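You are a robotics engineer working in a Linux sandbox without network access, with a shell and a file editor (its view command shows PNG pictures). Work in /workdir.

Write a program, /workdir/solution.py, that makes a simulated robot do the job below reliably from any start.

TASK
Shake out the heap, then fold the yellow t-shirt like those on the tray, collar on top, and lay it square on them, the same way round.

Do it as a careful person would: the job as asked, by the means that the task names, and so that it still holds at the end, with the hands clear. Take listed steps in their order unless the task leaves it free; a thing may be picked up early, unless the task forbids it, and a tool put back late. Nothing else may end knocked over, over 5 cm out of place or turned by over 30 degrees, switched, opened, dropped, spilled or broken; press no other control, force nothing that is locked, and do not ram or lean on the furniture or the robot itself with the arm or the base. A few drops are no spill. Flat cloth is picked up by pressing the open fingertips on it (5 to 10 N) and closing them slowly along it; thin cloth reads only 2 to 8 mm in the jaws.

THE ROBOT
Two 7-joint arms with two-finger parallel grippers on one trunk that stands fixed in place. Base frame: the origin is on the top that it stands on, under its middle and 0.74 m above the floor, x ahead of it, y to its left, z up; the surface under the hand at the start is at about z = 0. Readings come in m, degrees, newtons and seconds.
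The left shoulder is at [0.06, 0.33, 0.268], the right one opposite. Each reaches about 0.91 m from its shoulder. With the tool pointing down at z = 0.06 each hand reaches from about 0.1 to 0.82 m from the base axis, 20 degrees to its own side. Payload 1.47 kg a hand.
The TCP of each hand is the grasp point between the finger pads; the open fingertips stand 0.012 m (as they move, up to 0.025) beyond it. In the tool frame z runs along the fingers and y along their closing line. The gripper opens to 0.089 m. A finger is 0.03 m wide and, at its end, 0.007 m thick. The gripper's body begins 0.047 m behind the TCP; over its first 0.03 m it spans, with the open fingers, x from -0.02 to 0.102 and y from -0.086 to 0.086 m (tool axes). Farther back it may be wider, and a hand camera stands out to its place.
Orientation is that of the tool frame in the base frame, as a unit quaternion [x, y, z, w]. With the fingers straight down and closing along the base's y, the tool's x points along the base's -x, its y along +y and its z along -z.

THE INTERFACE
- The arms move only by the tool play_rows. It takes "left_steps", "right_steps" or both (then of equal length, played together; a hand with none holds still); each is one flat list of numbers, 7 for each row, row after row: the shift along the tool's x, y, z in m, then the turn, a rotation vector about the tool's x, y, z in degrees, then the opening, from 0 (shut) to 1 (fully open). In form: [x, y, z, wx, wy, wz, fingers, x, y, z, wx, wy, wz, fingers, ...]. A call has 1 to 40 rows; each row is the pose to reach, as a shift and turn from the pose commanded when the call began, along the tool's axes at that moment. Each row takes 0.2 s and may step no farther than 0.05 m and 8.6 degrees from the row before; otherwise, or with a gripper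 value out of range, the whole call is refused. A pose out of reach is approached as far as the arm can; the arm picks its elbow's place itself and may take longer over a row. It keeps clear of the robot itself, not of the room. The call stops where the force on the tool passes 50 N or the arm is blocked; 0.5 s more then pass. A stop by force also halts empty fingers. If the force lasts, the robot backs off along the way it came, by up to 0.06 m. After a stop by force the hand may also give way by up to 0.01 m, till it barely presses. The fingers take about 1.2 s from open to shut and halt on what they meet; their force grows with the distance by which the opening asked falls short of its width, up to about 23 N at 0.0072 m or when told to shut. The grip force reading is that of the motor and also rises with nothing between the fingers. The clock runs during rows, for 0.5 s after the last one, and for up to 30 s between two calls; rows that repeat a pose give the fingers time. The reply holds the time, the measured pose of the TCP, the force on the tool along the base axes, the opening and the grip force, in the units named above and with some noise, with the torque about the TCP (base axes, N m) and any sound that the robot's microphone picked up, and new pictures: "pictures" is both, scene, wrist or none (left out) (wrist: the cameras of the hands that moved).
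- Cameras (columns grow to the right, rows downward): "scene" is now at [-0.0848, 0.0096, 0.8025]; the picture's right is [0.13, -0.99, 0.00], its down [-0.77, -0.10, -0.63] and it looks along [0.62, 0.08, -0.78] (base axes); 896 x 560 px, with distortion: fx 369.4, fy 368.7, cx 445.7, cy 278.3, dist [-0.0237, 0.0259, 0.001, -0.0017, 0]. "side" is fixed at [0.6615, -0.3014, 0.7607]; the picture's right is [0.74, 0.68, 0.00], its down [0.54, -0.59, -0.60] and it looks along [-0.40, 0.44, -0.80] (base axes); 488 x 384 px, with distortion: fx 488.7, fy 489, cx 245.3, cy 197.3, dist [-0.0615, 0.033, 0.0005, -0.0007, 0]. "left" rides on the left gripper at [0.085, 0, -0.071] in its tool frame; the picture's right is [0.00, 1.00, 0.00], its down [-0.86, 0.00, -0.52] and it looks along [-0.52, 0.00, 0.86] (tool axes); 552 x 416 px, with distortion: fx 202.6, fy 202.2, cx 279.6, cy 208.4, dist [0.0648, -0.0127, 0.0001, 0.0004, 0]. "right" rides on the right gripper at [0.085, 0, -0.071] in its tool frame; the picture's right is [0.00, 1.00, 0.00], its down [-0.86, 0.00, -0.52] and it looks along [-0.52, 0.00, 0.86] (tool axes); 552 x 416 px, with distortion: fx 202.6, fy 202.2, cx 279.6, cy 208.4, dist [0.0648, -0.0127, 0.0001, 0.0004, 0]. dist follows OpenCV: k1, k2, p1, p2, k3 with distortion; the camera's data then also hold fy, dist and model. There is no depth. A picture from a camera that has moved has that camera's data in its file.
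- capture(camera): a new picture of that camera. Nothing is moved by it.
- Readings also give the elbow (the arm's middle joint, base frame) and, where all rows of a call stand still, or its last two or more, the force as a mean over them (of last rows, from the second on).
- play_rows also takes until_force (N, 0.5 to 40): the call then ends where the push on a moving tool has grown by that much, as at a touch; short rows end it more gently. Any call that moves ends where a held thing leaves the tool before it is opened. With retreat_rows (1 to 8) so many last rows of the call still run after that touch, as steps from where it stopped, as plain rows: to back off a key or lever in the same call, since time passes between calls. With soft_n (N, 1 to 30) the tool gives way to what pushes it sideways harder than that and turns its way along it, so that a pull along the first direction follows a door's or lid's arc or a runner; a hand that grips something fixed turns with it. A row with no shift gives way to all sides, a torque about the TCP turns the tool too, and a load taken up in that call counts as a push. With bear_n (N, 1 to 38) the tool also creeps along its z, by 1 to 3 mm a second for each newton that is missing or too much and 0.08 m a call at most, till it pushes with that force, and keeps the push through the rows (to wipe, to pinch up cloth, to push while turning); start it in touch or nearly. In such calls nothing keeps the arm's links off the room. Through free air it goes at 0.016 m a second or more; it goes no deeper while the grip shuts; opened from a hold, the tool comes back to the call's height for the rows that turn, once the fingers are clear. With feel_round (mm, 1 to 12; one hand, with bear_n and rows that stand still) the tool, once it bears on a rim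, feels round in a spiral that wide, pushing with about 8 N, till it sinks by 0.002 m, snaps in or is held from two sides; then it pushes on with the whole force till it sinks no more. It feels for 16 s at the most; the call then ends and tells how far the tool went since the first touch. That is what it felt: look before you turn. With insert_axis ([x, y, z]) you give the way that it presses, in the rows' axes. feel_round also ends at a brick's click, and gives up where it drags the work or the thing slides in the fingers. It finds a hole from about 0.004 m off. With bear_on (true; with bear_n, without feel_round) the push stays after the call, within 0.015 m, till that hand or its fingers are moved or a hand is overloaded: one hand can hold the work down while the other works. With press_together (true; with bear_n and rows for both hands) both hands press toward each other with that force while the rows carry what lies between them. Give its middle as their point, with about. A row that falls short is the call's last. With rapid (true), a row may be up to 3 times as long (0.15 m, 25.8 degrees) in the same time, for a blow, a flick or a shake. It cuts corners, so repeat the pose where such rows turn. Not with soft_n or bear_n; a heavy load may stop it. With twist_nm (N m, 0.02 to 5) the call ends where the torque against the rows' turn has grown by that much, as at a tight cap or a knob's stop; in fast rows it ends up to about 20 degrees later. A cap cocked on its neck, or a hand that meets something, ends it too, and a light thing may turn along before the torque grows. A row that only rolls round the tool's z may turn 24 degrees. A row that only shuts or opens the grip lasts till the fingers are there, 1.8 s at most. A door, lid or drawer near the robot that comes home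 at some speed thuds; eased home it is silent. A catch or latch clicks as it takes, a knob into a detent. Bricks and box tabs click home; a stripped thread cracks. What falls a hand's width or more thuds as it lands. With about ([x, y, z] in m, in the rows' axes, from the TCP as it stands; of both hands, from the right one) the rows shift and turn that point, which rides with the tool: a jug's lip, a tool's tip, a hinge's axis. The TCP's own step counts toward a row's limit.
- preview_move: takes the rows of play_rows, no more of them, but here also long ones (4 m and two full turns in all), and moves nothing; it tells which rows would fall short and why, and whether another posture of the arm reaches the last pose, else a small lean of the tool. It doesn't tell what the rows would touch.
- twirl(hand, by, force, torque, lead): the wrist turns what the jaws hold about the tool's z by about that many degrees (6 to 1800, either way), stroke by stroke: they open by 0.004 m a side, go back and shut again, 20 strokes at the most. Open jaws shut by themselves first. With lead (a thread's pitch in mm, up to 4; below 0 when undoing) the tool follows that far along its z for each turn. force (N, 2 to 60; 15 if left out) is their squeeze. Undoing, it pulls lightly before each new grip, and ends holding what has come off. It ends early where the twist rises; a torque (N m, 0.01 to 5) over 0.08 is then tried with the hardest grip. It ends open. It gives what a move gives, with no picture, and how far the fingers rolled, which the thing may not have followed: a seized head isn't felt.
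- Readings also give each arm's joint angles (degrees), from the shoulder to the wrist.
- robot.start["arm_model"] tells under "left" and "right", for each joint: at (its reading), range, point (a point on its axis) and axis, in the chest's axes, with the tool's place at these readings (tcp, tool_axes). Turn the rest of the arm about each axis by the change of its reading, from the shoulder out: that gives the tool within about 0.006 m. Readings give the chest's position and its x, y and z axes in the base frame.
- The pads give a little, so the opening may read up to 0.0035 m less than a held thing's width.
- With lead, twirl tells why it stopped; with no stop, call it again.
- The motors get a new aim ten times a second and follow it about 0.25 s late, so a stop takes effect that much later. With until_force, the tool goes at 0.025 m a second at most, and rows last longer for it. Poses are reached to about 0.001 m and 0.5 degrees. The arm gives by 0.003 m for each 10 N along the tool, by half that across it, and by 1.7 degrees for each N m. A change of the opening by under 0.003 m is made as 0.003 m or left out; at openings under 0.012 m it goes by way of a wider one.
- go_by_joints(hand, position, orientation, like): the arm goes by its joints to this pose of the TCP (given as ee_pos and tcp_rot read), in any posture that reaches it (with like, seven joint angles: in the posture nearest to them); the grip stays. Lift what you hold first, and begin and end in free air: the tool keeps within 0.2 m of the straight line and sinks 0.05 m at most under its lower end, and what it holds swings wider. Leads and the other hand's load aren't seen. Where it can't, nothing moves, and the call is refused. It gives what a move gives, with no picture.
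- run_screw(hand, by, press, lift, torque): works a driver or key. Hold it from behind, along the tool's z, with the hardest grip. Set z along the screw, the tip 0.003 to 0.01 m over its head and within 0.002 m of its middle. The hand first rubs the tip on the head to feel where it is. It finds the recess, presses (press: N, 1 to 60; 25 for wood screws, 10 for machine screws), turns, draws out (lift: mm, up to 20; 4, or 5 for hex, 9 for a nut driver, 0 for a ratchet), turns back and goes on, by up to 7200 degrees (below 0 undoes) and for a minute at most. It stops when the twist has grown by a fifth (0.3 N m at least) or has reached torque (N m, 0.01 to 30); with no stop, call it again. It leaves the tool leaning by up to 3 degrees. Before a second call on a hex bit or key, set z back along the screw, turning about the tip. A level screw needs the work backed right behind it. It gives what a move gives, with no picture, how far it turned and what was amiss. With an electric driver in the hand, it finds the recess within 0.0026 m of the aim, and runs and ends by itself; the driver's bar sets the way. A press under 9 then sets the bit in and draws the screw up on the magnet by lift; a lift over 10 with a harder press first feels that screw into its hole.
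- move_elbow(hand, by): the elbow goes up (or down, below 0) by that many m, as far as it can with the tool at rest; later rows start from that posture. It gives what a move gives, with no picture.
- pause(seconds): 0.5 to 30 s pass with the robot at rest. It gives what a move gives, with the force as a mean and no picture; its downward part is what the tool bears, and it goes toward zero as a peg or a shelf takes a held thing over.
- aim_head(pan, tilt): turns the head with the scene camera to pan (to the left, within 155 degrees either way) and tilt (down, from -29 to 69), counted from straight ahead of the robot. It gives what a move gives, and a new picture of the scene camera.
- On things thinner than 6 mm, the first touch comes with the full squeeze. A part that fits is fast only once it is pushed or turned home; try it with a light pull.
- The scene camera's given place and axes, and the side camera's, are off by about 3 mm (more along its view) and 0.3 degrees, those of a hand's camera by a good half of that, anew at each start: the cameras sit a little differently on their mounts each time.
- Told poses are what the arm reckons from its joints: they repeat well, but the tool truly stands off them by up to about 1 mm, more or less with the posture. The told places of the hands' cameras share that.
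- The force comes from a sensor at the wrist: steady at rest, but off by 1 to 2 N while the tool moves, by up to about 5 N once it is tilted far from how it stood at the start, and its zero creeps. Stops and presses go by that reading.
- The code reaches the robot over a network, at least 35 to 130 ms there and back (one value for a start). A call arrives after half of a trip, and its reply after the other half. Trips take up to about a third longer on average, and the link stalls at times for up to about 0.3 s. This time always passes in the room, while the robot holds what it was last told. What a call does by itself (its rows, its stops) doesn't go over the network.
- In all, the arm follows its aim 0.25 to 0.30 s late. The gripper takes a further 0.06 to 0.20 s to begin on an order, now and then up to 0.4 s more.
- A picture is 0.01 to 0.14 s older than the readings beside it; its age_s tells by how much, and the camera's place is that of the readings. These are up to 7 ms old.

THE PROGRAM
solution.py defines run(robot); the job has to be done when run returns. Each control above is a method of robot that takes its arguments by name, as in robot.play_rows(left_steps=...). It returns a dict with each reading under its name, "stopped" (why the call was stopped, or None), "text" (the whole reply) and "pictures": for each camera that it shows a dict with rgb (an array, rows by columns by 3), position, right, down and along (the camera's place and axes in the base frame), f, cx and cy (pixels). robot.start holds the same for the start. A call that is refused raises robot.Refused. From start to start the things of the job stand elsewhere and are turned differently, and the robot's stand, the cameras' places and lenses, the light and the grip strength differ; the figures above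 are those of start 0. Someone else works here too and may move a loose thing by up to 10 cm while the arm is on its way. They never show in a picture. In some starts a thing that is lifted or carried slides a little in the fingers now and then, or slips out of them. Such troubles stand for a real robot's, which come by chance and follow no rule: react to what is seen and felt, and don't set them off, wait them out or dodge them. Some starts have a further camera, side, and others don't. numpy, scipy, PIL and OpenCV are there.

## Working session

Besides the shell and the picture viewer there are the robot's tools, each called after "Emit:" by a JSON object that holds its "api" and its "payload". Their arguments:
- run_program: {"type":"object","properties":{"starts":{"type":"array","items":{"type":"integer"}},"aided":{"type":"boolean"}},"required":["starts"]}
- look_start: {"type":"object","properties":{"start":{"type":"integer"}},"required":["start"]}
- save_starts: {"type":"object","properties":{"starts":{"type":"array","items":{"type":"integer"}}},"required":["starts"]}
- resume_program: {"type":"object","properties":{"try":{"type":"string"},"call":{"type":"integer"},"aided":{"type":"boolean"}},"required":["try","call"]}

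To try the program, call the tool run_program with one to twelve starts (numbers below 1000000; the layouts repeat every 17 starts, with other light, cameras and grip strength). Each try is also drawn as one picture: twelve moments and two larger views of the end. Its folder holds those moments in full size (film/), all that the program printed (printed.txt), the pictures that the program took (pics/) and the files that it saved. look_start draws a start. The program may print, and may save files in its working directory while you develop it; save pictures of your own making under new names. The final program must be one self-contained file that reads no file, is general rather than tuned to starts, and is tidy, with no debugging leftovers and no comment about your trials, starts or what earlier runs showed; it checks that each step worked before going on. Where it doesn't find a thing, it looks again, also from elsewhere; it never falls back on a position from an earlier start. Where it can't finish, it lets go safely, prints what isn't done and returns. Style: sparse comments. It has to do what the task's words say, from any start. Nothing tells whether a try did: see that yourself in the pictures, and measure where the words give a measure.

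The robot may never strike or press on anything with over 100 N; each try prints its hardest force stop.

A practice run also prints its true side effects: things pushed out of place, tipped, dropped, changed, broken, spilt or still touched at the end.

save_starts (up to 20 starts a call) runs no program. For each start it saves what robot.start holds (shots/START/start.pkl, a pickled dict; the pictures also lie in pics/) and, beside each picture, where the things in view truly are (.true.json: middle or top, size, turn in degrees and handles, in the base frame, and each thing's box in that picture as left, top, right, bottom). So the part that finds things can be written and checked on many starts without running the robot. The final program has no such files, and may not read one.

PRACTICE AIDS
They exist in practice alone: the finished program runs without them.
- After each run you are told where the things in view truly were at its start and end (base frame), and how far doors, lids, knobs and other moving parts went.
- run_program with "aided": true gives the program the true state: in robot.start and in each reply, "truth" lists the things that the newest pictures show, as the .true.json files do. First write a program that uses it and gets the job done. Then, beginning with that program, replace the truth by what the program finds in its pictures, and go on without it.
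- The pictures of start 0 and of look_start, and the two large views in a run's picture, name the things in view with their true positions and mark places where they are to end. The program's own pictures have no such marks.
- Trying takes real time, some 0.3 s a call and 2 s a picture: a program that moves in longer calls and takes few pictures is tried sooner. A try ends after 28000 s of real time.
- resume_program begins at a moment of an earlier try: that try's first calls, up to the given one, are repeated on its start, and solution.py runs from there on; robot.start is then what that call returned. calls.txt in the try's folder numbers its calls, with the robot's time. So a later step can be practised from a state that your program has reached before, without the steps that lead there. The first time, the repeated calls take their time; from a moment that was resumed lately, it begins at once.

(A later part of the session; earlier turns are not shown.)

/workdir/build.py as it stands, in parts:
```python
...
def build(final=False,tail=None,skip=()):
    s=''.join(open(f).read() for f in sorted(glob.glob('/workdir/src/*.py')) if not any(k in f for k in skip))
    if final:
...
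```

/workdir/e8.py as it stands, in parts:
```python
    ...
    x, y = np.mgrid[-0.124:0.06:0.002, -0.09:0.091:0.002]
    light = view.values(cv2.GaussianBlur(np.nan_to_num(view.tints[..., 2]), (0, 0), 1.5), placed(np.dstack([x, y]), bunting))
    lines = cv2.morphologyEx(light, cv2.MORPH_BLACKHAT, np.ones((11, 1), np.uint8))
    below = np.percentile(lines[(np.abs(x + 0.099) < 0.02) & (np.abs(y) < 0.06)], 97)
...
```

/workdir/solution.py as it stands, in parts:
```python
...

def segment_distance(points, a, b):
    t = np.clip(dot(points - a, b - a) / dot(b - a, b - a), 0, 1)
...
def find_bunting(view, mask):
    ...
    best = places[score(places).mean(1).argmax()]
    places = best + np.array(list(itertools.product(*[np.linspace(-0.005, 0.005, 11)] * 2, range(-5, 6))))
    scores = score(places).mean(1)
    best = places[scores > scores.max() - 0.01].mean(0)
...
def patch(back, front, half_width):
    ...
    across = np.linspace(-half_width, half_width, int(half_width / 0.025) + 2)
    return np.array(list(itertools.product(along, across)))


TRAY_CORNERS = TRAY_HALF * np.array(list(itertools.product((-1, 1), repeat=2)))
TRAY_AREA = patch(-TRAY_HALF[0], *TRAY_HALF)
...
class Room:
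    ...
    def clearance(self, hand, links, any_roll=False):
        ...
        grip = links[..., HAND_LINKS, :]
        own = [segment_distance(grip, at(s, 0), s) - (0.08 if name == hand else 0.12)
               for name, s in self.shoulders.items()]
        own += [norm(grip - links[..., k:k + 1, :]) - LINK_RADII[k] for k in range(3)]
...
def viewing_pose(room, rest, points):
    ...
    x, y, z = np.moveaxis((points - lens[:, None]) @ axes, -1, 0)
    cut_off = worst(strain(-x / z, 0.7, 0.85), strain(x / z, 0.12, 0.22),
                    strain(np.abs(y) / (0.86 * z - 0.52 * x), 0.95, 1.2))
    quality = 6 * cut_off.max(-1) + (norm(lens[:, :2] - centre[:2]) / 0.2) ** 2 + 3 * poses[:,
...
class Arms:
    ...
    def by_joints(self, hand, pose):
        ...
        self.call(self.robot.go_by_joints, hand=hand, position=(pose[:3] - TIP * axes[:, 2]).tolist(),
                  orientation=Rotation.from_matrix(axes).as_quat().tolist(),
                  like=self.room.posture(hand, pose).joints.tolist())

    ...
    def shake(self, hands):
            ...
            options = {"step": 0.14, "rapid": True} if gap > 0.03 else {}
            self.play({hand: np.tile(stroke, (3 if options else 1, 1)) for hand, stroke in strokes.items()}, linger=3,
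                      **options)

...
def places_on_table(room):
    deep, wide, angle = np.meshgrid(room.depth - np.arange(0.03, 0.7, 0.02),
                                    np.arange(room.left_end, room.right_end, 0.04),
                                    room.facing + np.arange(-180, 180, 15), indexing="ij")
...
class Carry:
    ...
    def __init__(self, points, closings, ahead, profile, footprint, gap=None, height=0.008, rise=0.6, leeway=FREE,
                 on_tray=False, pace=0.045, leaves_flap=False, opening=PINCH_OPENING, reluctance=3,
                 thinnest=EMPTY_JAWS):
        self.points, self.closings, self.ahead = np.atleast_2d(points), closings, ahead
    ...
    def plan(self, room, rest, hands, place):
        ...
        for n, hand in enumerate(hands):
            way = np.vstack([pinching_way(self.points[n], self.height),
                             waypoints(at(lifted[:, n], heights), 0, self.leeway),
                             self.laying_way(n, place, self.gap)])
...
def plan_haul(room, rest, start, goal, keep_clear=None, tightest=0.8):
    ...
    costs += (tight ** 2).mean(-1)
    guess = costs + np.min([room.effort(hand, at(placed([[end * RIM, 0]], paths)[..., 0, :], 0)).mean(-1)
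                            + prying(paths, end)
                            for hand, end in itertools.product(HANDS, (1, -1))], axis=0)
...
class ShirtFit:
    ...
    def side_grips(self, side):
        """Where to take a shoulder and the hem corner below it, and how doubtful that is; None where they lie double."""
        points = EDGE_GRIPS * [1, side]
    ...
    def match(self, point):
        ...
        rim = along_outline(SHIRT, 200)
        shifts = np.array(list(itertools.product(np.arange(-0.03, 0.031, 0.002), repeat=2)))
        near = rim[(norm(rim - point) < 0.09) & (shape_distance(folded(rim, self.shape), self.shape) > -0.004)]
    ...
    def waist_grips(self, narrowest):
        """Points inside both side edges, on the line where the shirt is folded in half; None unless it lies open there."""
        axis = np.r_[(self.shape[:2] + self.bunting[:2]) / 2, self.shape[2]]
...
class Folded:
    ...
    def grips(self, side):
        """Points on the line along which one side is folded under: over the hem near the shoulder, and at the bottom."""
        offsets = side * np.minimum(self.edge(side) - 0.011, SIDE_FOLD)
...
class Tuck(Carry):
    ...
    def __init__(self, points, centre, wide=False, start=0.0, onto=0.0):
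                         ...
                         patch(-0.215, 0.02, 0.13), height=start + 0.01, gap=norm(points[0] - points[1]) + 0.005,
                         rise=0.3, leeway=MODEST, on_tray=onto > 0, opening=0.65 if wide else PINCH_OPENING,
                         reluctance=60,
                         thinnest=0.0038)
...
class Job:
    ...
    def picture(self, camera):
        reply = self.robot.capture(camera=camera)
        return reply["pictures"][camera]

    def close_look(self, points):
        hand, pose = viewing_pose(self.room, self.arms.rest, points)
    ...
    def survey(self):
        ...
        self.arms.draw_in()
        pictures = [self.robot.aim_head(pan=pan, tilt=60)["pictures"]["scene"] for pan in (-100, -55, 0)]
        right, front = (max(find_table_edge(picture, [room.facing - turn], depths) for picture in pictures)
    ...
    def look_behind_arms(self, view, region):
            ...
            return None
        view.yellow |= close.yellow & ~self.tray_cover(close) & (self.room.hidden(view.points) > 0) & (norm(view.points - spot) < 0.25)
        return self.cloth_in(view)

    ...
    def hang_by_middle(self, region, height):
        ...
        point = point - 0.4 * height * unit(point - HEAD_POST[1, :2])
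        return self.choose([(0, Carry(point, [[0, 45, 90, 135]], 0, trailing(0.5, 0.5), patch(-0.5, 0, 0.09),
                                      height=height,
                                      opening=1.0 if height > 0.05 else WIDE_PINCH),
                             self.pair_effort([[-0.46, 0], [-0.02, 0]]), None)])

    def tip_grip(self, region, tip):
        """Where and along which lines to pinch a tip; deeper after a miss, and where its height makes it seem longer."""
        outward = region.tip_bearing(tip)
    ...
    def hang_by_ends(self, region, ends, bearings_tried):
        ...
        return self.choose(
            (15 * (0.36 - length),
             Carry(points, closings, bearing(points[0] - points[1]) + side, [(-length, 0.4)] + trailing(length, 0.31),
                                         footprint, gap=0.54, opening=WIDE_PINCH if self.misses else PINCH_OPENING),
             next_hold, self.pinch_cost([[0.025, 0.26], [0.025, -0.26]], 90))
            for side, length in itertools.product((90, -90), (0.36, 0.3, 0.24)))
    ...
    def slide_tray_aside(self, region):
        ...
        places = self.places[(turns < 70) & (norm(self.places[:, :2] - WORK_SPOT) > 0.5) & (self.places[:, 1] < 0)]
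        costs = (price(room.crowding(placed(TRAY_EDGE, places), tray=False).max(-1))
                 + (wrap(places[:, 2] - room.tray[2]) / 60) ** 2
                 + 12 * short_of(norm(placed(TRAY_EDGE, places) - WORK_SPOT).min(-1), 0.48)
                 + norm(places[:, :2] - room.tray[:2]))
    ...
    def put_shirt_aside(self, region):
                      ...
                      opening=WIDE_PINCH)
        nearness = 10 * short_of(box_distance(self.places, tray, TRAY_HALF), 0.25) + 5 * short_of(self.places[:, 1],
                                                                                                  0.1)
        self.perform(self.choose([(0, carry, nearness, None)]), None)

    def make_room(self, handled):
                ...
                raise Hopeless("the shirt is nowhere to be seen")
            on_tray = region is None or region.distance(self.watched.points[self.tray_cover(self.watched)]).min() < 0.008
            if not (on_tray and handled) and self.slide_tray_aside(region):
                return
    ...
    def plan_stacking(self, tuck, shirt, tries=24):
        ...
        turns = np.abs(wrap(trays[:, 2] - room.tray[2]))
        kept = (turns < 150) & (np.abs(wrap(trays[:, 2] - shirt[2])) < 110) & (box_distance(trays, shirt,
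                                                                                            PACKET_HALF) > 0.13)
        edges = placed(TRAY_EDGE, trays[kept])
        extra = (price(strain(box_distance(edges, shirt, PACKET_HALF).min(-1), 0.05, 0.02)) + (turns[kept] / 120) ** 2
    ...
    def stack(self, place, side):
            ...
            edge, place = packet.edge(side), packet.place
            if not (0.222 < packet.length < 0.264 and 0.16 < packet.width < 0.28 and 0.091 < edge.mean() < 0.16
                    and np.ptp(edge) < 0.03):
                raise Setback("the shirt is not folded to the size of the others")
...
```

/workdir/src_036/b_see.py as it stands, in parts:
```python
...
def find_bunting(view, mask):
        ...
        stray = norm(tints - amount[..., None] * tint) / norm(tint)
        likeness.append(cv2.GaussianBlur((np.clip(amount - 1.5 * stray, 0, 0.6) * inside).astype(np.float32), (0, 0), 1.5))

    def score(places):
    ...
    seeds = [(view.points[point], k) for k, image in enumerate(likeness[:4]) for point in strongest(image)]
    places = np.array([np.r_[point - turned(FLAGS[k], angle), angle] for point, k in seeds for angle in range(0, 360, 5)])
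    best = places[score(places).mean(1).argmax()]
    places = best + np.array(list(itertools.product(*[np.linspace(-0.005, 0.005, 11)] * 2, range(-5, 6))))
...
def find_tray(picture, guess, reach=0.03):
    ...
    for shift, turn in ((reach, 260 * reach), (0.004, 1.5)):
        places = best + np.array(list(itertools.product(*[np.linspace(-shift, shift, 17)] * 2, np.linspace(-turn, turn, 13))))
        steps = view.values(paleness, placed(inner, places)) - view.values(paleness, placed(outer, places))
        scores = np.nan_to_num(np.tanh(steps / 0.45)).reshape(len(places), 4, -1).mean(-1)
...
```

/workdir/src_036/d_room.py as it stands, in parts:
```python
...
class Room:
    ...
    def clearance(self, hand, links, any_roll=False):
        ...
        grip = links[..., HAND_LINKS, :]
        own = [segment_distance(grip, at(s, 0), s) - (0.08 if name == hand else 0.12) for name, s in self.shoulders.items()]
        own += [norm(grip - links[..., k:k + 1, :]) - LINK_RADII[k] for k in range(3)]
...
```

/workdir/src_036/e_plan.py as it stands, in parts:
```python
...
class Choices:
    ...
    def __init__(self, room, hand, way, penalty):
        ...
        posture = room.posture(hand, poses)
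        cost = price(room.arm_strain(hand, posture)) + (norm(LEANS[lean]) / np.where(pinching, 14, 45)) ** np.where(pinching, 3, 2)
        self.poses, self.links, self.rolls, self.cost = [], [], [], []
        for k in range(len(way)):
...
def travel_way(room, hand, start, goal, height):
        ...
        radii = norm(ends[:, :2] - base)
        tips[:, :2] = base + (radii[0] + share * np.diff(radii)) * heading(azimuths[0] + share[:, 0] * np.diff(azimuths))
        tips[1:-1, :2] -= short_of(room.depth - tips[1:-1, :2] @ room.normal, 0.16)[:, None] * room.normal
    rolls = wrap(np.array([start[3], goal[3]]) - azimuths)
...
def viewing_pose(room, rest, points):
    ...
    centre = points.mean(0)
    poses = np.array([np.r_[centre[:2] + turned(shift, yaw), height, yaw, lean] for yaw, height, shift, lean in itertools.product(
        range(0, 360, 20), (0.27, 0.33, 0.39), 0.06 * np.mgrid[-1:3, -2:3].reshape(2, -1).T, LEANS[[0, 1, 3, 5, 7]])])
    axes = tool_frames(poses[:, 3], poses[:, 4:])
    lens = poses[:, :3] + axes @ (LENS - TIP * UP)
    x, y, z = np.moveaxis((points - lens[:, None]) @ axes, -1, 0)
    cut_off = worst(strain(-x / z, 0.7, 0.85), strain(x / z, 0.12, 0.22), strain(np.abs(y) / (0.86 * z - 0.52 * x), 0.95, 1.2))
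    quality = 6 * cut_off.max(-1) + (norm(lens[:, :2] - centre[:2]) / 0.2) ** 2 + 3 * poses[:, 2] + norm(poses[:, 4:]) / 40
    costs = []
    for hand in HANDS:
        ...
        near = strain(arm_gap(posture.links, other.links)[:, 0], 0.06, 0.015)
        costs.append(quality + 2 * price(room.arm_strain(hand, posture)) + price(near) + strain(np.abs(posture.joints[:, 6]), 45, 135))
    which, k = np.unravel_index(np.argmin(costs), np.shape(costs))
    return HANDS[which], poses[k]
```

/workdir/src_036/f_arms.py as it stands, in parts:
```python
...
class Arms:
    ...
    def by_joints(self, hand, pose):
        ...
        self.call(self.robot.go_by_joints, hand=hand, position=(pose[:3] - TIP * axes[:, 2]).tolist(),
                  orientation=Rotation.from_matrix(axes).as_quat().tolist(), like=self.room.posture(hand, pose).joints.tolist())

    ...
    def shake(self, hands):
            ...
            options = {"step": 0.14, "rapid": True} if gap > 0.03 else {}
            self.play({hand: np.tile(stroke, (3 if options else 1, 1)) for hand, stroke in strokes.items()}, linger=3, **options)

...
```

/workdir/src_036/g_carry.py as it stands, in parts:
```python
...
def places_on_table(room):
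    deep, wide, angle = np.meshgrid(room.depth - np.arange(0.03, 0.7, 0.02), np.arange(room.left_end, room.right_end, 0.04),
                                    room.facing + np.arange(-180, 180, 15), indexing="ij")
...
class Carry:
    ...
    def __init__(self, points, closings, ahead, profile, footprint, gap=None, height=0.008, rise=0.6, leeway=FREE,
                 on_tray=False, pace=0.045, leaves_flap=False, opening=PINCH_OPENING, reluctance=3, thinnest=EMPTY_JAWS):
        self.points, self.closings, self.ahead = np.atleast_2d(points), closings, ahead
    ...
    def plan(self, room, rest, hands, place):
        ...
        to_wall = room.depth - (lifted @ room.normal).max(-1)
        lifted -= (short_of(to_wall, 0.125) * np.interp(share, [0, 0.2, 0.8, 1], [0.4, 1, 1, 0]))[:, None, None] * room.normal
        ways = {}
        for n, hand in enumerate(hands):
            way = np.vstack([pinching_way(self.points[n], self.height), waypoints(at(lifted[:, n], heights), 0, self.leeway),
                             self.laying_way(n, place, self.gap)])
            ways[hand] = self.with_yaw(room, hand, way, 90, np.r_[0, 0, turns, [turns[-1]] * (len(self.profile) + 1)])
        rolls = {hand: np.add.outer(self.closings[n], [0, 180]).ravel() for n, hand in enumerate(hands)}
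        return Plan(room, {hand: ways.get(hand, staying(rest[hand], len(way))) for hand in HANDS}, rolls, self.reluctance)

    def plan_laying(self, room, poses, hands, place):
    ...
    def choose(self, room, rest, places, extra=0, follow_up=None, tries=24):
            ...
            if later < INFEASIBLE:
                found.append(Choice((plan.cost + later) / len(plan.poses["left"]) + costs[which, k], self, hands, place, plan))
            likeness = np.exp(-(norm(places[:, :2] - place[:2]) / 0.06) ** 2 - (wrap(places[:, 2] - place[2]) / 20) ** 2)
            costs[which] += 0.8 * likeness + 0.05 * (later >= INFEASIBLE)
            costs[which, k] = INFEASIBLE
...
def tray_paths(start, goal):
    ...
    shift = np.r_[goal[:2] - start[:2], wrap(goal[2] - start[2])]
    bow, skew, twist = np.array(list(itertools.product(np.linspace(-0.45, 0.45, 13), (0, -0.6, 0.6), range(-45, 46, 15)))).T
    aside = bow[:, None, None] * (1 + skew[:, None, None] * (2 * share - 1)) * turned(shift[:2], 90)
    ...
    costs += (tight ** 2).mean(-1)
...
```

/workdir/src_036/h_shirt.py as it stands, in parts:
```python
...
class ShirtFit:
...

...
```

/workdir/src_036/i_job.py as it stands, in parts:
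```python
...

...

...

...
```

```bash
cd /workdir && cp /tmp/src_pre/*.py src/ && python3 - <<'E'
import glob
R=[
('''        likeness.append(cv2.GaussianBlur((np.clip(amount - 1.5 * stray, 0, 0.6) * inside).astype(np.float32), (0, 0), 1.5))
''','''        match = np.clip(amount - 1.5 * stray, 0, 0.6) * inside
        likeness.append(cv2.GaussianBlur(match.astype(np.float32), (0, 0), 1.5))
'''),
('''angle] for point, k in seeds for angle in range(0, 360, 5)])''','''angle]
                       for point, k in seeds for angle in range(0, 360, 5)])'''),
('''    light = view.values(cv2.GaussianBlur(np.nan_to_num(view.tints[..., 2]), (0, 0), 1.5), placed(np.dstack([x, y]), bunting))
''','''    brightness = cv2.GaussianBlur(np.nan_to_num(view.tints[..., 2]), (0, 0), 1.5)
    light = view.values(brightness, placed(np.dstack([x, y]), bunting))
'''),
('''        places = best + np.array(list(itertools.product(*[np.linspace(-shift, shift, 17)] * 2, np.linspace(-turn, turn, 13))))
''','''        shifts = np.linspace(-shift, shift, 17)
        places = best + combinations(shifts, shifts, np.linspace(-turn, turn, 13))
'''),
('''    places = best + np.array(list(itertools.product(*[np.linspace(-0.005, 0.005, 11)] * 2, range(-5, 6))))
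''','''    shifts = np.linspace(-0.005, 0.005, 11)
    places = best + combinations(shifts, shifts, range(-5, 6))
'''),
('''def segment_distance(''','''def combinations(*values):
    return np.array(list(itertools.product(*values)))


def segment_distance('''),
('''np.array(list(itertools.product(along, across)))''','''combinations(along, across)'''),
('''np.array(list(itertools.product((-1, 1), repeat=2)))''','''combinations((-1, 1), (-1, 1))'''),
('''np.array(list(itertools.product(np.linspace(-0.45, 0.45, 13), (0, -0.6, 0.6), range(-45, 46, 15)))).T''','''combinations(np.linspace(-0.45, 0.45, 13), (0, -0.6, 0.6), range(-45, 46, 15)).T'''),
('''np.array(list(itertools.product(np.arange(-0.03, 0.031, 0.002), repeat=2)))''','''combinations(*[np.arange(-0.03, 0.031, 0.002)] * 2)'''),
('''else 0.12) for name, s in self.shoulders.items()]''','''else 0.12)
               for name, s in self.shoulders.items()]'''),
('''        cost = price(room.arm_strain(hand, posture)) + (norm(LEANS[lean]) / np.where(pinching, 14, 45)) ** np.where(pinching, 3, 2)
''','''        leaning = (norm(LEANS[lean]) / np.where(pinching, 14, 45)) ** np.where(pinching, 3, 2)
        cost = price(room.arm_strain(hand, posture)) + leaning
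'''),
('''        tips[:, :2] = base + (radii[0] + share * np.diff(radii)) * heading(azimuths[0] + share[:, 0] * np.diff(azimuths))
''','''        arc = heading(azimuths[0] + share[:, 0] * np.diff(azimuths))
        tips[:, :2] = base + (radii[0] + share * np.diff(radii)) * arc
'''),
('''    poses = np.array([np.r_[centre[:2] + turned(shift, yaw), height, yaw, lean] for yaw, height, shift, lean in itertools.product(
        range(0, 360, 20), (0.27, 0.33, 0.39), 0.06 * np.mgrid[-1:3, -2:3].reshape(2, -1).T, LEANS[[0, 1, 3, 5, 7]])])
''','''    options = itertools.product(range(0, 360, 20), (0.27, 0.33, 0.39), 0.06 * combinations(range(-1, 3), range(-2, 3)),
                                LEANS[[0, 1, 3, 5, 7]])
    poses = np.array([np.r_[centre[:2] + turned(shift, yaw), height, yaw, lean] for yaw, height, shift, lean in options])
'''.replace("height, yaw, lean] for yaw, height, shift","z, yaw, lean] for yaw, z, shift")),
('''0.12, 0.22), strain(np.abs(y)''','''0.12, 0.22),
                    strain(np.abs(y)'''),
('''    quality = 6 * cut_off.max(-1) + (norm(lens[:, :2] - centre[:2]) / 0.2) ** 2 + 3 * poses[:, 2] + norm(poses[:, 4:]) / 40
''','''    askew = (norm(lens[:, :2] - centre[:2]) / 0.2) ** 2
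    quality = 6 * cut_off.max(-1) + askew + 3 * poses[:, 2] + norm(poses[:, 4:]) / 40
'''),
('''        costs.append(quality + 2 * price(room.arm_strain(hand, posture)) + price(near) + strain(np.abs(posture.joints[:, 6]), 45, 135))
''','''        rolled = strain(np.abs(posture.joints[:, 6]), 45, 135)
        costs.append(quality + 2 * price(room.arm_strain(hand, posture)) + price(near) + rolled)
'''),
('''.as_quat().tolist(), like=''','''.as_quat().tolist(),
                  like='''),
('''for hand, stroke in strokes.items()}, linger=3, **options)''','''for hand, stroke in strokes.items()},
                      linger=3, **options)'''),
('''np.arange(0.03, 0.7, 0.02), np.arange(room.left_end''','''np.arange(0.03, 0.7, 0.02),
                                    np.arange(room.left_end'''),
('''opening=PINCH_OPENING, reluctance=3, thinnest=EMPTY_JAWS):''','''opening=PINCH_OPENING, reluctance=3,
                 thinnest=EMPTY_JAWS):'''),
('''        lifted -= (short_of(to_wall, 0.125) * np.interp(share, [0, 0.2, 0.8, 1], [0.4, 1, 1, 0]))[:, None, None] * room.normal
''','''        retreat = short_of(to_wall, 0.125) * np.interp(share, [0, 0.2, 0.8, 1], [0.4, 1, 1, 0])
        lifted -= retreat[:, None, None] * room.normal
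'''),
('''self.height), waypoints(at(lifted[:, n], heights), 0, self.leeway),
                             self.laying_way(n, place, self.gap)])''','''self.height),
                             waypoints(at(lifted[:, n], heights), 0, self.leeway), self.laying_way(n, place, self.gap)])'''),
('''        return Plan(room, {hand: ways.get(hand, staying(rest[hand], len(way))) for hand in HANDS}, rolls, self.reluctance)
''','''        ways = {hand: ways.get(hand, staying(rest[hand], len(way))) for hand in HANDS}
        return Plan(room, ways, rolls, self.reluctance)
'''),
('''                found.append(Choice((plan.cost + later) / len(plan.poses["left"]) + costs[which, k], self, hands, place, plan))
            likeness = np.exp(-(norm(places[:, :2] - place[:2]) / 0.06) ** 2 - (wrap(places[:, 2] - place[2]) / 20) ** 2)
''','''                cost = (plan.cost + later) / len(plan.poses["left"]) + costs[which, k]
                found.append(Choice(cost, self, hands, place, plan))
            shifts, turns = norm(places[:, :2] - place[:2]), wrap(places[:, 2] - place[2])
            likeness = np.exp(-(shifts / 0.06) ** 2 - (turns / 20) ** 2)
'''),
('''0)).mean(-1) + prying(paths, end)
                            for hand''','''0)).mean(-1)
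                            + prying(paths, end) for hand'''),
('''            legs = [haul_along(room, rest, leg) for leg in ([paths[k, :split + 1], paths[k, split:]] if split else [paths[k]])]
''','''            parts = [paths[k, :split + 1], paths[k, split:]] if split else [paths[k]]
            legs = [haul_along(room, rest, part) for part in parts]
'''),
('''np.array([[0, 0, 0, angle, offset] for angle in range(0, 360, 15) for offset in np.arange(0, 0.28, 0.03)])''','''combinations([0], [0], [0], range(0, 360, 15), np.arange(0, 0.28, 0.03))'''),
('''            cost += 0.1 * np.log1p((np.minimum(norm(found - flags).mean(1), norm(found - flags[::-1]).mean(1)) / 0.012) ** 2)
''','''            astray = np.minimum(norm(found - flags).mean(1), norm(found - flags[::-1]).mean(1))
            cost += 0.1 * np.log1p((astray / 0.012) ** 2)
'''),
('''Where to take a shoulder and the hem corner below it, and how doubtful that is; None where they lie double.''','''Where to take a shoulder and the hem corner below it, and how doubtful that is; None if they lie double.'''),
('''Points inside both side edges, on the line where the shirt is folded in half; None unless it lies open there.''','''Points inside both side edges, on the line of the fold in half; None unless the shirt lies open there.'''),
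('''        self.middle, self.place = at(placed([[(back + front) / 2, y] for y in (0, self.off_centre)], self.axis), self.axis[2])
''','''        centres = placed([[(back + front) / 2, y] for y in (0, self.off_centre)], self.axis)
        self.middle, self.place = at(centres, self.axis[2])
'''),
('''Points on the line along which one side is folded under: over the hem near the shoulder, and at the bottom.''','''Points on the line of one side fold: over the hem near the shoulder, and at the bottom.'''),
('''else PINCH_OPENING, reluctance=60,
                         thinnest=0.0038)''','''else PINCH_OPENING,
                         reluctance=60, thinnest=0.0038)'''),
('''            picture = self.picture("scene") if pan is None else self.robot.aim_head(pan=pan, tilt=60)["pictures"]["scene"]
            view = table_view(picture)
''','''            view = table_view(self.picture("scene") if pan is None else self.look_around(pan))
'''),
('''self.robot.aim_head(pan=pan, tilt=60)["pictures"]["scene"] for pan in (-100''','''self.look_around(pan) for pan in (-100'''),
('''        reply = self.robot.capture(camera=camera)
''','''        reply = self.robot.capture(camera=camera)
'''),
('''    def close_look(self, points):''','''    def look_around(self, pan):
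        return self.robot.aim_head(pan=pan, tilt=60)["pictures"]["scene"]

    def close_look(self, points):'''),
('''        view.yellow |= close.yellow & ~self.tray_cover(close) & (self.room.hidden(view.points) > 0) & (norm(view.points - spot) < 0.25)
''','''        unseen = (self.room.hidden(view.points) > 0) & (norm(view.points - spot) < 0.25)
        view.yellow |= close.yellow & ~self.tray_cover(close) & unseen
'''),
('''        return self.choose([(0, Carry(point, [[0, 45, 90, 135]], 0, trailing(0.5, 0.5), patch(-0.5, 0, 0.09), height=height,
                                      opening=1.0 if height > 0.05 else WIDE_PINCH),
                             self.pair_effort([[-0.46, 0], [-0.02, 0]]), None)])
''','''        carry = Carry(point, [[0, 45, 90, 135]], 0, trailing(0.5, 0.5), patch(-0.5, 0, 0.09), height=height,
                      opening=1.0 if height > 0.05 else WIDE_PINCH)
        return self.choose([(0, carry, self.pair_effort([[-0.46, 0], [-0.02, 0]]), None)])
'''),
('''Where and along which lines to pinch a tip; deeper after a miss, and where its height makes it seem longer.''','''Where and along which lines to pinch a tip; deeper after a miss, or if its height makes it seem longer.'''),
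('''        return self.choose((8 * (0.6 - length), Carry(point, [closings], 0, trailing(length, 0.56), patch(-length, 0, 0.09),
                                                      opening=WIDE_PINCH if self.misses else PINCH_OPENING),
                            self.pair_effort([[0.04 - length, 0], [-0.02, 0]]), None) for length in (0.6, 0.54))
''','''        return self.choose(
            (8 * (0.6 - length),
             Carry(point, [closings], 0, trailing(length, 0.56), patch(-length, 0, 0.09),
                   opening=WIDE_PINCH if self.misses else PINCH_OPENING),
             self.pair_effort([[0.04 - length, 0], [-0.02, 0]]), None)
            for length in (0.6, 0.54))
'''),
('''            (15 * (0.36 - length), Carry(points, closings, bearing(points[0] - points[1]) + side, [(-length, 0.4)] + trailing(length, 0.31),
                                         footprint, gap=0.54, opening=WIDE_PINCH if self.misses else PINCH_OPENING),
''','''            (15 * (0.36 - length),
             Carry(points, closings, bearing(points[0] - points[1]) + side, [(-length, 0.4)] + trailing(length, 0.31),
                   footprint, gap=0.54, opening=WIDE_PINCH if self.misses else PINCH_OPENING),
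'''),
('''            next_hold, closing = ([[-0.01, 0], [-0.29, 0]], 90) if not wrong_face else ([[-0.045, 0.205], [-0.045, -0.205]], 0)
''','''            next_hold = [[-0.045, 0.205], [-0.045, -0.205]] if wrong_face else [[-0.01, 0], [-0.29, 0]]
'''),
('''self.pinch_cost(next_hold, closing)) for length in (0.39,''','''self.pinch_cost(next_hold, 0 if wrong_face else 90))
                        for length in (0.39,'''),
('''            yield "side", self.hang_by_side(fit, previous if spreads else None, spreads and region.area > 0.75 * SHIRT_AREA)
''','''            sure_of_face = spreads and region.area > 0.75 * SHIRT_AREA
            yield "side", self.hang_by_side(fit, previous if spreads else None, sure_of_face)
'''),
('''        trail = placed([previous.carry.profile[0] * [1, 0]], previous.place)[0] if last in ("heap", "tip") else WORK_SPOT
''','''        laid_long = last in ("heap", "tip")
        trail = placed([previous.carry.profile[0] * [1, 0]], previous.place)[0] if laid_long else WORK_SPOT
'''),
('''[carried(np.array([shift, 0, turn]), np.zeros(3), room.tray) for shift in (-0.1, 0.1) for turn in (0, 30, -30)]''','''[carried(step, np.zeros(3), room.tray) for step in combinations((-0.1, 0.1), [0], (0, 30, -30))]'''),
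('''            if stop is goal or not is_near(stop, room.tray, 0.03, 10) and plan_haul(room, rest, stop, goal, keep_clear, tightest):
''','''            if stop is goal or (not is_near(stop, room.tray, 0.03, 10)
                                and plan_haul(room, rest, stop, goal, keep_clear, tightest)):
'''),
('''            haul = None if is_near(self.room.tray, goal, tolerance, 330 * tolerance) else self.find_haul(goal, keep_clear)
''','''            arrived = is_near(self.room.tray, goal, tolerance, 330 * tolerance)
            haul = None if arrived else self.find_haul(goal, keep_clear)
'''),
('''        arms.play({hand: min(ways, key=lambda way: max(room.arm_strain(hand, room.posture(hand, way)).max(), 1))}, step=0.03)
''','''        way_out = min(ways, key=lambda way: max(room.arm_strain(hand, room.posture(hand, way)).max(), 1))
        arms.play({hand: way_out}, step=0.03)
'''),
('''tray=False).max(-1)) + (wrap(places[:, 2] - room.tray[2]) / 60) ** 2
''','''tray=False).max(-1))
                 + (wrap(places[:, 2] - room.tray[2]) / 60) ** 2
'''),
('''height=height, rise=0.3,
                      opening=WIDE_PINCH)''','''height=height,
                      rise=0.3, opening=WIDE_PINCH)'''),
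('''        nearness = 10 * short_of(box_distance(self.places, tray, TRAY_HALF), 0.25) + 5 * short_of(self.places[:, 1], 0.1)
''','''        nearness = 10 * short_of(box_distance(self.places, tray, TRAY_HALF), 0.25)
        nearness += 5 * short_of(self.places[:, 1], 0.1)
'''),
('''            on_tray = region is None or region.distance(self.watched.points[self.tray_cover(self.watched)]).min() < 0.008
''','''            view = self.watched
            on_tray = region is None or region.distance(view.points[self.tray_cover(view)]).min() < 0.008
'''),
('''        kept = (turns < 150) & (np.abs(wrap(trays[:, 2] - shirt[2])) < 110) & (box_distance(trays, shirt, PACKET_HALF) > 0.13)
''','''        kept = (turns < 150) & (np.abs(wrap(trays[:, 2] - shirt[2])) < 110)
        kept &= box_distance(trays, shirt, PACKET_HALF) > 0.13
'''),
('''            options.append((1.5 * sleeve_hidden + 4 * (side == self.overlaid) - 2, tuck, self.pair_effort(hold) + leaves_room, stacking))
''','''            penalty = 1.5 * sleeve_hidden + 4 * (side == self.overlaid) - 2
            options.append((penalty, tuck, self.pair_effort(hold) + leaves_room, stacking))
'''),
('''0.16 < packet.width < 0.28 and 0.091 < edge.mean() < 0.16 and np.ptp(edge) < 0.03):''','''0.16 < packet.width < 0.28
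                    and 0.091 < edge.mean() < 0.16 and np.ptp(edge) < 0.03):'''),
]
F={f:open(f).read() for f in glob.glob('src/*.py')}
for a,b in R:
    hit=[f for f in F if a in F[f]]
    if len(hit)!=1 or F[hit[0]].count(a)!=1: print('MISS',len(hit),a[:90]); continue
    F[hit[0]]=F[hit[0]].replace(a,b)
for f in F: open(f,'w').write(F[f])
E
python3 build.py final; awk 'length>120{print FNR": "$0}' solution.py; python3 unused.py; cat t_mock.py
```

```text
once: []
attrs never read set()
undefined set()
lines 1912 long []
[]
import sys,pickle,json,time,glob,numpy as np,cv2
import prog
from prog import *
prog.ROUNDS=12; prog.ATTEMPTS=1
H=[]
VERB=len(sys.argv)>2
def lg(*a):
    if VERB and a[0]!='   ' and a[0]!='  travel': print(*[np.round(x,3).tolist() if isinstance(x,(np.ndarray,float)) else x for x in a])
    if a[0]=='  travel' and a[1]>=100: print('   BAD TRAVEL',a[1])
    if a[0] in('setback','NOT DONE'): print('   ',*a)
    if a[0]=='haul': H.append('%s%+d:%.2f'%(a[1][0],a[2],a[-1]))
prog.log=lg
import re
TR={int(f.split('start')[1].split('/')[0])%17:np.array(eval(re.search(r'^tray (\[.*?\])',open(f).read(),re.M).group(1))) for f in glob.glob('runs/021*/log.txt')}
class Mock:
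    class Refused(Exception): pass
    def __init__(s,n):
        s.start=pickle.load(open(f'shots/{n}/start.pkl','rb')); s.r=dict(s.start); s.r['stopped']=None; s.r['text']=''; s.room=None
    def sync(s,h):
        s.r[h+'_joint angles']=s.job.room.posture(h,s.job.arms.__class__.pose(type('A',(),{'frame':lambda self,h:(np.array(s.r[h+'_ee_pos']),Rotation.from_quat(s.r[h+'_tcp_rot']))})(),h)).joints.tolist()
    def play_rows(s,**k):
        s.r=dict(s.r)
        for h in HANDS:
            if h+'_steps' in k:
                rows=np.reshape(k[h+'_steps'],(-1,7)); assert len(rows)<=40
                f=3 if k.get('rapid') else 1
                d=np.diff(np.vstack([np.zeros(7),rows]),axis=0)
                R=Rotation.from_rotvec(np.vstack([[0,0,0],rows[:,3:6]]),degrees=True)
                ang=np.degrees((R[:-1].inv()*R[1:]).magnitude())
                if norm(d[:,:3]).max()>0.05*f or ang.max()>8.6*f: print('   REFUSE',norm(d[:,:3]).max(),ang.max())
                r=Rotation.from_quat(s.r[h+'_tcp_rot'])
                s.r[h+'_ee_pos']=np.array(s.r[h+'_ee_pos'])+r.apply(rows[-1,:3]); s.r[h+'_tcp_rot']=(r*R[-1]).as_quat()
                s.r[h+'_gripper_width']=max(rows[-1,6]*0.089,float(os.environ.get("W",0.006))); s.sync(h); n=len(rows)
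        s.r['t']+=0.2*n+0.6
        return s.r
    def go_by_joints(s,hand,position,orientation,like):
        s.r=dict(s.r); s.r[hand+'_ee_pos']=position; s.r[hand+'_tcp_rot']=orientation; s.sync(hand); s.r['t']+=3; return s.r
    def aim_head(s,**k): return s.start
def region(polys):
    m=np.zeros((700,700),np.uint8); o=np.array([-0.4,-0.9]); c=0.0025
    for p in polys: cv2.fillPoly(m,[((p-o)/c).round().astype(np.int32)],1)
    return Region(m>0,o,c)
def rect(a,b,w): return np.array([[a,-w],[b,-w],[b,w],[a,w]])
class MJob(Job):
    def __init__(s,robot,n):
        Job.__init__(s,robot); robot.job=s; s.rng=np.random.default_rng(n)
        T=[t for f in glob.glob(f'shots/*/pics/*.true.json') if int(f.split('/')[1])%17==n%17 for t in json.load(open(f))['things']]
        h=[t for t in T if t['name'].startswith('yellow')][0]; p=[t for t in T if t['name'].startswith('folded')]
        p=p or [{'centre':[0.0,-0.6] if n%17 in (1,4,5,8,16) else [0.42,-0.48],'yaw':-90 if n%17 in (1,4,5,8,16) else -40}]
        s.tr=np.r_[np.mean([t['centre'][:2] for t in p],0),wrap(np.mean([t['yaw'] for t in p])+90)]
        if n%17 not in(1,4,5,8,16) and not 0<s.tr[2]<90: s.tr[2]=wrap(s.tr[2]+180)
        s.seen=(region([placed(rect(-0.07,0.07,0.09),np.r_[h['centre'][:2],s.room.facing])]),None); s.room.tray=s.tr; s.room.tray=TR.get(n%17,s.tr); s.room.front=s.room.depth-0.78; s.room.right_end=0.94 if s.room.facing>20 else 0.87; s.stage=[]
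    def look_at_tray(s,guess,height=0):
        s.close_look(at(placed(TRAY_CORNERS,s.room.tray),0.02)); s.top=np.zeros(3); return True
    def draw(s,ch,reg):
        im=np.full((330,420,3),255,np.uint8); px=lambda p:np.round(np.c_[(0.55-np.atleast_2d(p)[:,1])/0.0035,(0.85-np.atleast_2d(p)[:,0])/0.0035]).astype(np.int32)
        r=s.room; cv2.polylines(im,[px(r.depth*r.normal+np.outer([-2,2],r.rightward))],0,(0,0,0),2)
        for c in r.shoulders.values(): cv2.circle(im,px(c[:2])[0],17,(150,150,150),-1)
        cv2.circle(im,px(np.array([0.,0]))[0],14,(50,50,50),-1)
        cv2.fillPoly(im,[px(placed(rect(-.15,.15,.1225),r.tray))],(200,200,200)); cv2.fillPoly(im,[px(reg.outline)],(0,200,240))
        if ch:
            for h,p in zip(ch.hands,ch.carry.points):
                col=(255,0,0) if h=='left' else (0,0,255); cv2.circle(im,px(p)[0],4,col,-1); cv2.polylines(im,[px(ch.plan.poses[h][:,:2])],0,col,1)
            cv2.putText(im,f'{ch.cost:.1f}',(5,20),0,0.6,(0,0,0),1)
        s.ims=getattr(s,'ims',[])+[im]
    def check_rim(s,h,e): pass
    def make_room(s,handled): s.slide_tray_aside(s.look()[0])
    def inspect(s,*a,**k): s.close_look(at(outline(PACKET_HALF+0.025,s.pile()),0.06)); return None,True
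    def picture(s,c): return None
    def has_moved(s,r): return False
    def look(s): s.arms.park(); return s.seen
    def look_at_folded(s,place,half,height): s.close_look(at(outline(half+0.02,place),height)); return Folded(*s.seen)
    def perform(s,ch,reg,*a,**k):
        s.draw(ch,reg)
        Job.perform(s,ch,reg,*a,**k); c,p=ch.carry,ch.place; L=-c.profile[0,0]
        s.stage.append(f"{''.join(h[0] for h in ch.hands)}:{L:.2f}{'f' if c.leaves_flap else ''}/{ch.cost:.1f}")
        if len(ch.hands)==1: s.seen=(region([placed(rect(-L,0.015,0.05),p)]),None)
        elif c.gap==0.54:
            m=s.rng.choice([1,-1]); A=np.array([-0.365,0.16*m]); u=s.rng.random(); B=(np.array([0.09,-0.06])*u+(1-u)*np.array([-0.04,-0.225]))*[1,m]
            an=bearing(B-A)+s.rng.choice([90,-90]); rot=p[2]-an
            sh=np.r_[p[:2]-turned((A+B)/2,rot),rot,an,(A-FLAT.centre)@heading(an)+0.012]
            pts=folded(FLAT.points[::3],sh); m=np.zeros((700,700),np.uint8); q=((pts-[-0.4,-0.9])/0.0025).round().astype(int); m[q[:,1],q[:,0]]=1
            s.seen=(Region(cv2.morphologyEx(m,cv2.MORPH_CLOSE,np.ones((5,5)))>0,np.array([-0.4,-0.9]),0.0025),sh[:3] if s.rng.random()<0.5 else None)
        elif c.gap==0.425 and len(c.profile)==4:
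            side=c.sides[0]; pl=np.r_[placed([[-0.148,side*0.16]],p)[0],p[2]+90*side]
            pol=placed(SHIRT,pl); loc=local(pol,p); loc[:,0]=np.maximum(loc[:,0],-L-0.03)
            loc[:,0]=np.minimum(loc[:,0],0.0); over=dot(heading(c.ahead),c.start[:2]-reg.centre)<0; s.seen=(region([placed(loc,p)]),pl if (s.seen[1] is None)==over else None)
        elif isinstance(c,Tuck):
            pl=c.landing(p); s.seen=(region([placed(rect(-0.122,0.122,0.105),pl)]),np.r_[placed([[0.018,0]],pl)[0],pl[2]])
        else:
            pl=p+[0,0,180]; s.seen=(region([placed(rect(-0.122,0.122,0.17),pl),placed(rect(-0.06,0.05,0.2),pl)]),np.r_[placed([[0.018,0]],pl)[0],pl[2]])
_pt=prog.plan_travel
def pt(room,starts,goals):
    p=_pt(room,starts,goals)
    if not p.feasible:
        import os; pickle.dump((room.facing,room.depth,room.right_end,starts,goals),open(f'/tmp/bad_{len(glob.glob("/tmp/bad_*"))}.pkl','wb'))
    return p
prog.plan_travel=pt
import os
_f=prog.find_table_edge
prog.find_table_edge=lambda p,f,d:_f(p,f,d) if len(f)>1 else (0,0,0)
prog.find_tray=lambda pic,g:(g,np.ones(4))
for n in eval(sys.argv[1]):
    H.clear(); t=time.time(); r=Mock(n); j=MJob(r,n)
    for step in (j.work,j.put_tray_back,j.arms.park):
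        try: step()
        except (Hopeless,Setback) as e: print('   NOT DONE',e)
    pickle.dump(j.ims,open(f'/tmp/ims_{n}.pkl','wb'))
    print(n,'tray',j.tr.round(2),' '.join(j.stage),'|',' '.join(H),'sim',round(r.r['t']),'cpu',round(time.time()-t),flush=True)
```

```bash
cd /workdir && python3 build.py final && (W=0.005 python3 t_mock.py "[0,8,3]" > /tmp/new.txt 2>&1 &) ; mkdir -p /tmp/old && cd /tmp/old && cat /tmp/src_pre/*.py > prog.py && cp /workdir/t_mock.py . && ln -sfn /workdir/shots shots && ln -sfn /workdir/runs runs && W=0.005 python3 t_mock.py "[0,8,3]" > /tmp/old.txt 2>&1; sleep 8; cat /tmp/old.txt; echo; cat /tmp/new.txt; cd /workdir; python3 t_neat2.py
```

```text
0 tray [ 0.49 -0.51 47.  ] r:0.50/0.3 r:0.60/0.6 rl:0.36/1.4 lr:0.35f/3.8 lr:0.39f/2.1 rl:0.14/0.3 lr:0.06/-0.3 lr:0.06/1.9 | r+1:0.06 r+1:0.01 sim 282 cpu 21
8 tray [ 0.  -0.6  0. ] l:0.50/0.3 l:0.60/0.8 rl:0.24/8.9 lr:0.24/9.4 rl:0.35/4.1 lr:0.14/2.6 rl:0.06/6.7 rl:0.06/2.8 | r+1:0.83 r+1:0.92 sim 380 cpu 60
3 tray [ 0.38 -0.43 37.5 ] r:0.50/0.2 r:0.60/0.4 rl:0.36/0.8 rl:0.39f/1.1 rl:0.14/0.6 rl:0.06/1.0 rl:0.06/1.7 | r+1:0.53 r+1:1.34 r+1:1.60 sim 276 cpu 15

0 tray [ 0.49 -0.51 47.  ] r:0.50/0.3 r:0.60/0.6 rl:0.36/1.4 lr:0.35f/3.8 lr:0.39f/2.1 rl:0.14/0.3 lr:0.06/-0.3 lr:0.06/1.9 | r+1:0.06 r+1:0.01 sim 282 cpu 21
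8 tray [ 0.  -0.6  0. ] l:0.50/0.3 l:0.60/0.8 rl:0.24/8.9 lr:0.24/9.4 rl:0.35/4.1 lr:0.14/2.6 rl:0.06/6.7 rl:0.06/2.8 | r+1:0.83 r+1:0.92 sim 380 cpu 60
3 tray [ 0.38 -0.43 37.5 ] r:0.50/0.2 r:0.60/0.4 rl:0.36/0.8 rl:0.39f/1.1 rl:0.14/0.6 rl:0.06/1.0 rl:0.06/1.7 | r+1:0.53 r+1:1.34 r+1:1.60 sim 276 cpu 15
25:18:137 False [[1.25 0.45 1.87 0.19 0.31 0.49]]
25:6:160 False [[0.49 0.41 0.77 0.83 0.35 2.  ]]
25:7:133 False [[1.19 0.93 1.59 0.27 1.57 0.19]]
25:9:214 False [[1.18 0.16 1.26 0.21 0.46 0.68]]
26:7:335 False [[1.   0.38 0.3  0.49 1.17 0.8 ]]
26:7:349 False [[0.59 0.52 0.12 0.36 1.39 0.33]]
30:204:286 False [[0.35 0.01 0.9  0.28 0.62 2.7 ]]
30:207:164 False [[-0.07  0.02  0.8   0.12  0.89  4.8 ]]
30:210:216 False [[0.22 0.08 0.13 0.01 0.78 1.26]]
30:210:229 False [[0.34 0.08 0.06 0.49 1.16 1.57]]
30:220:297 False [[0.82 0.36 0.88 2.09 0.68 1.38]]
30:220:332 the shirt on the pile does not show its print []
35:307:158 False [[1.93 0.07 0.82 0.08 1.15 1.91]]
35:309:221 False [[0.46 0.42 0.55 0.19 0.5  1.18]]
35:314:266 the shirt on the pile does not show its print []
35:319:154 False [[-0.05  0.58  1.17  0.32  0.81  3.77]]
36:340:242 False [[1.37 0.53 0.36 0.29 0.69 0.37]]
36:342:186 False [[0.27 0.08 0.27 0.62 1.28 2.34]]
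36:342:198 False [[0.19 0.16 0.35 0.52 1.25 1.62]]
36:346:145 False [[0.92 0.65 1.21 1.32 0.83 0.84]]
78
```

```bash
cd /workdir && cp -r src src_037 && python3 build.py final && grep -c "DEV\|truth" solution.py; grep -n "PATIENCE = \|open(" solution.py; python3 -c "import ast;ast.parse(open('solution.py').read())"
```

```text
0
1289:ATTEMPTS, ROUNDS, PATIENCE = 5, 14, 2400
```

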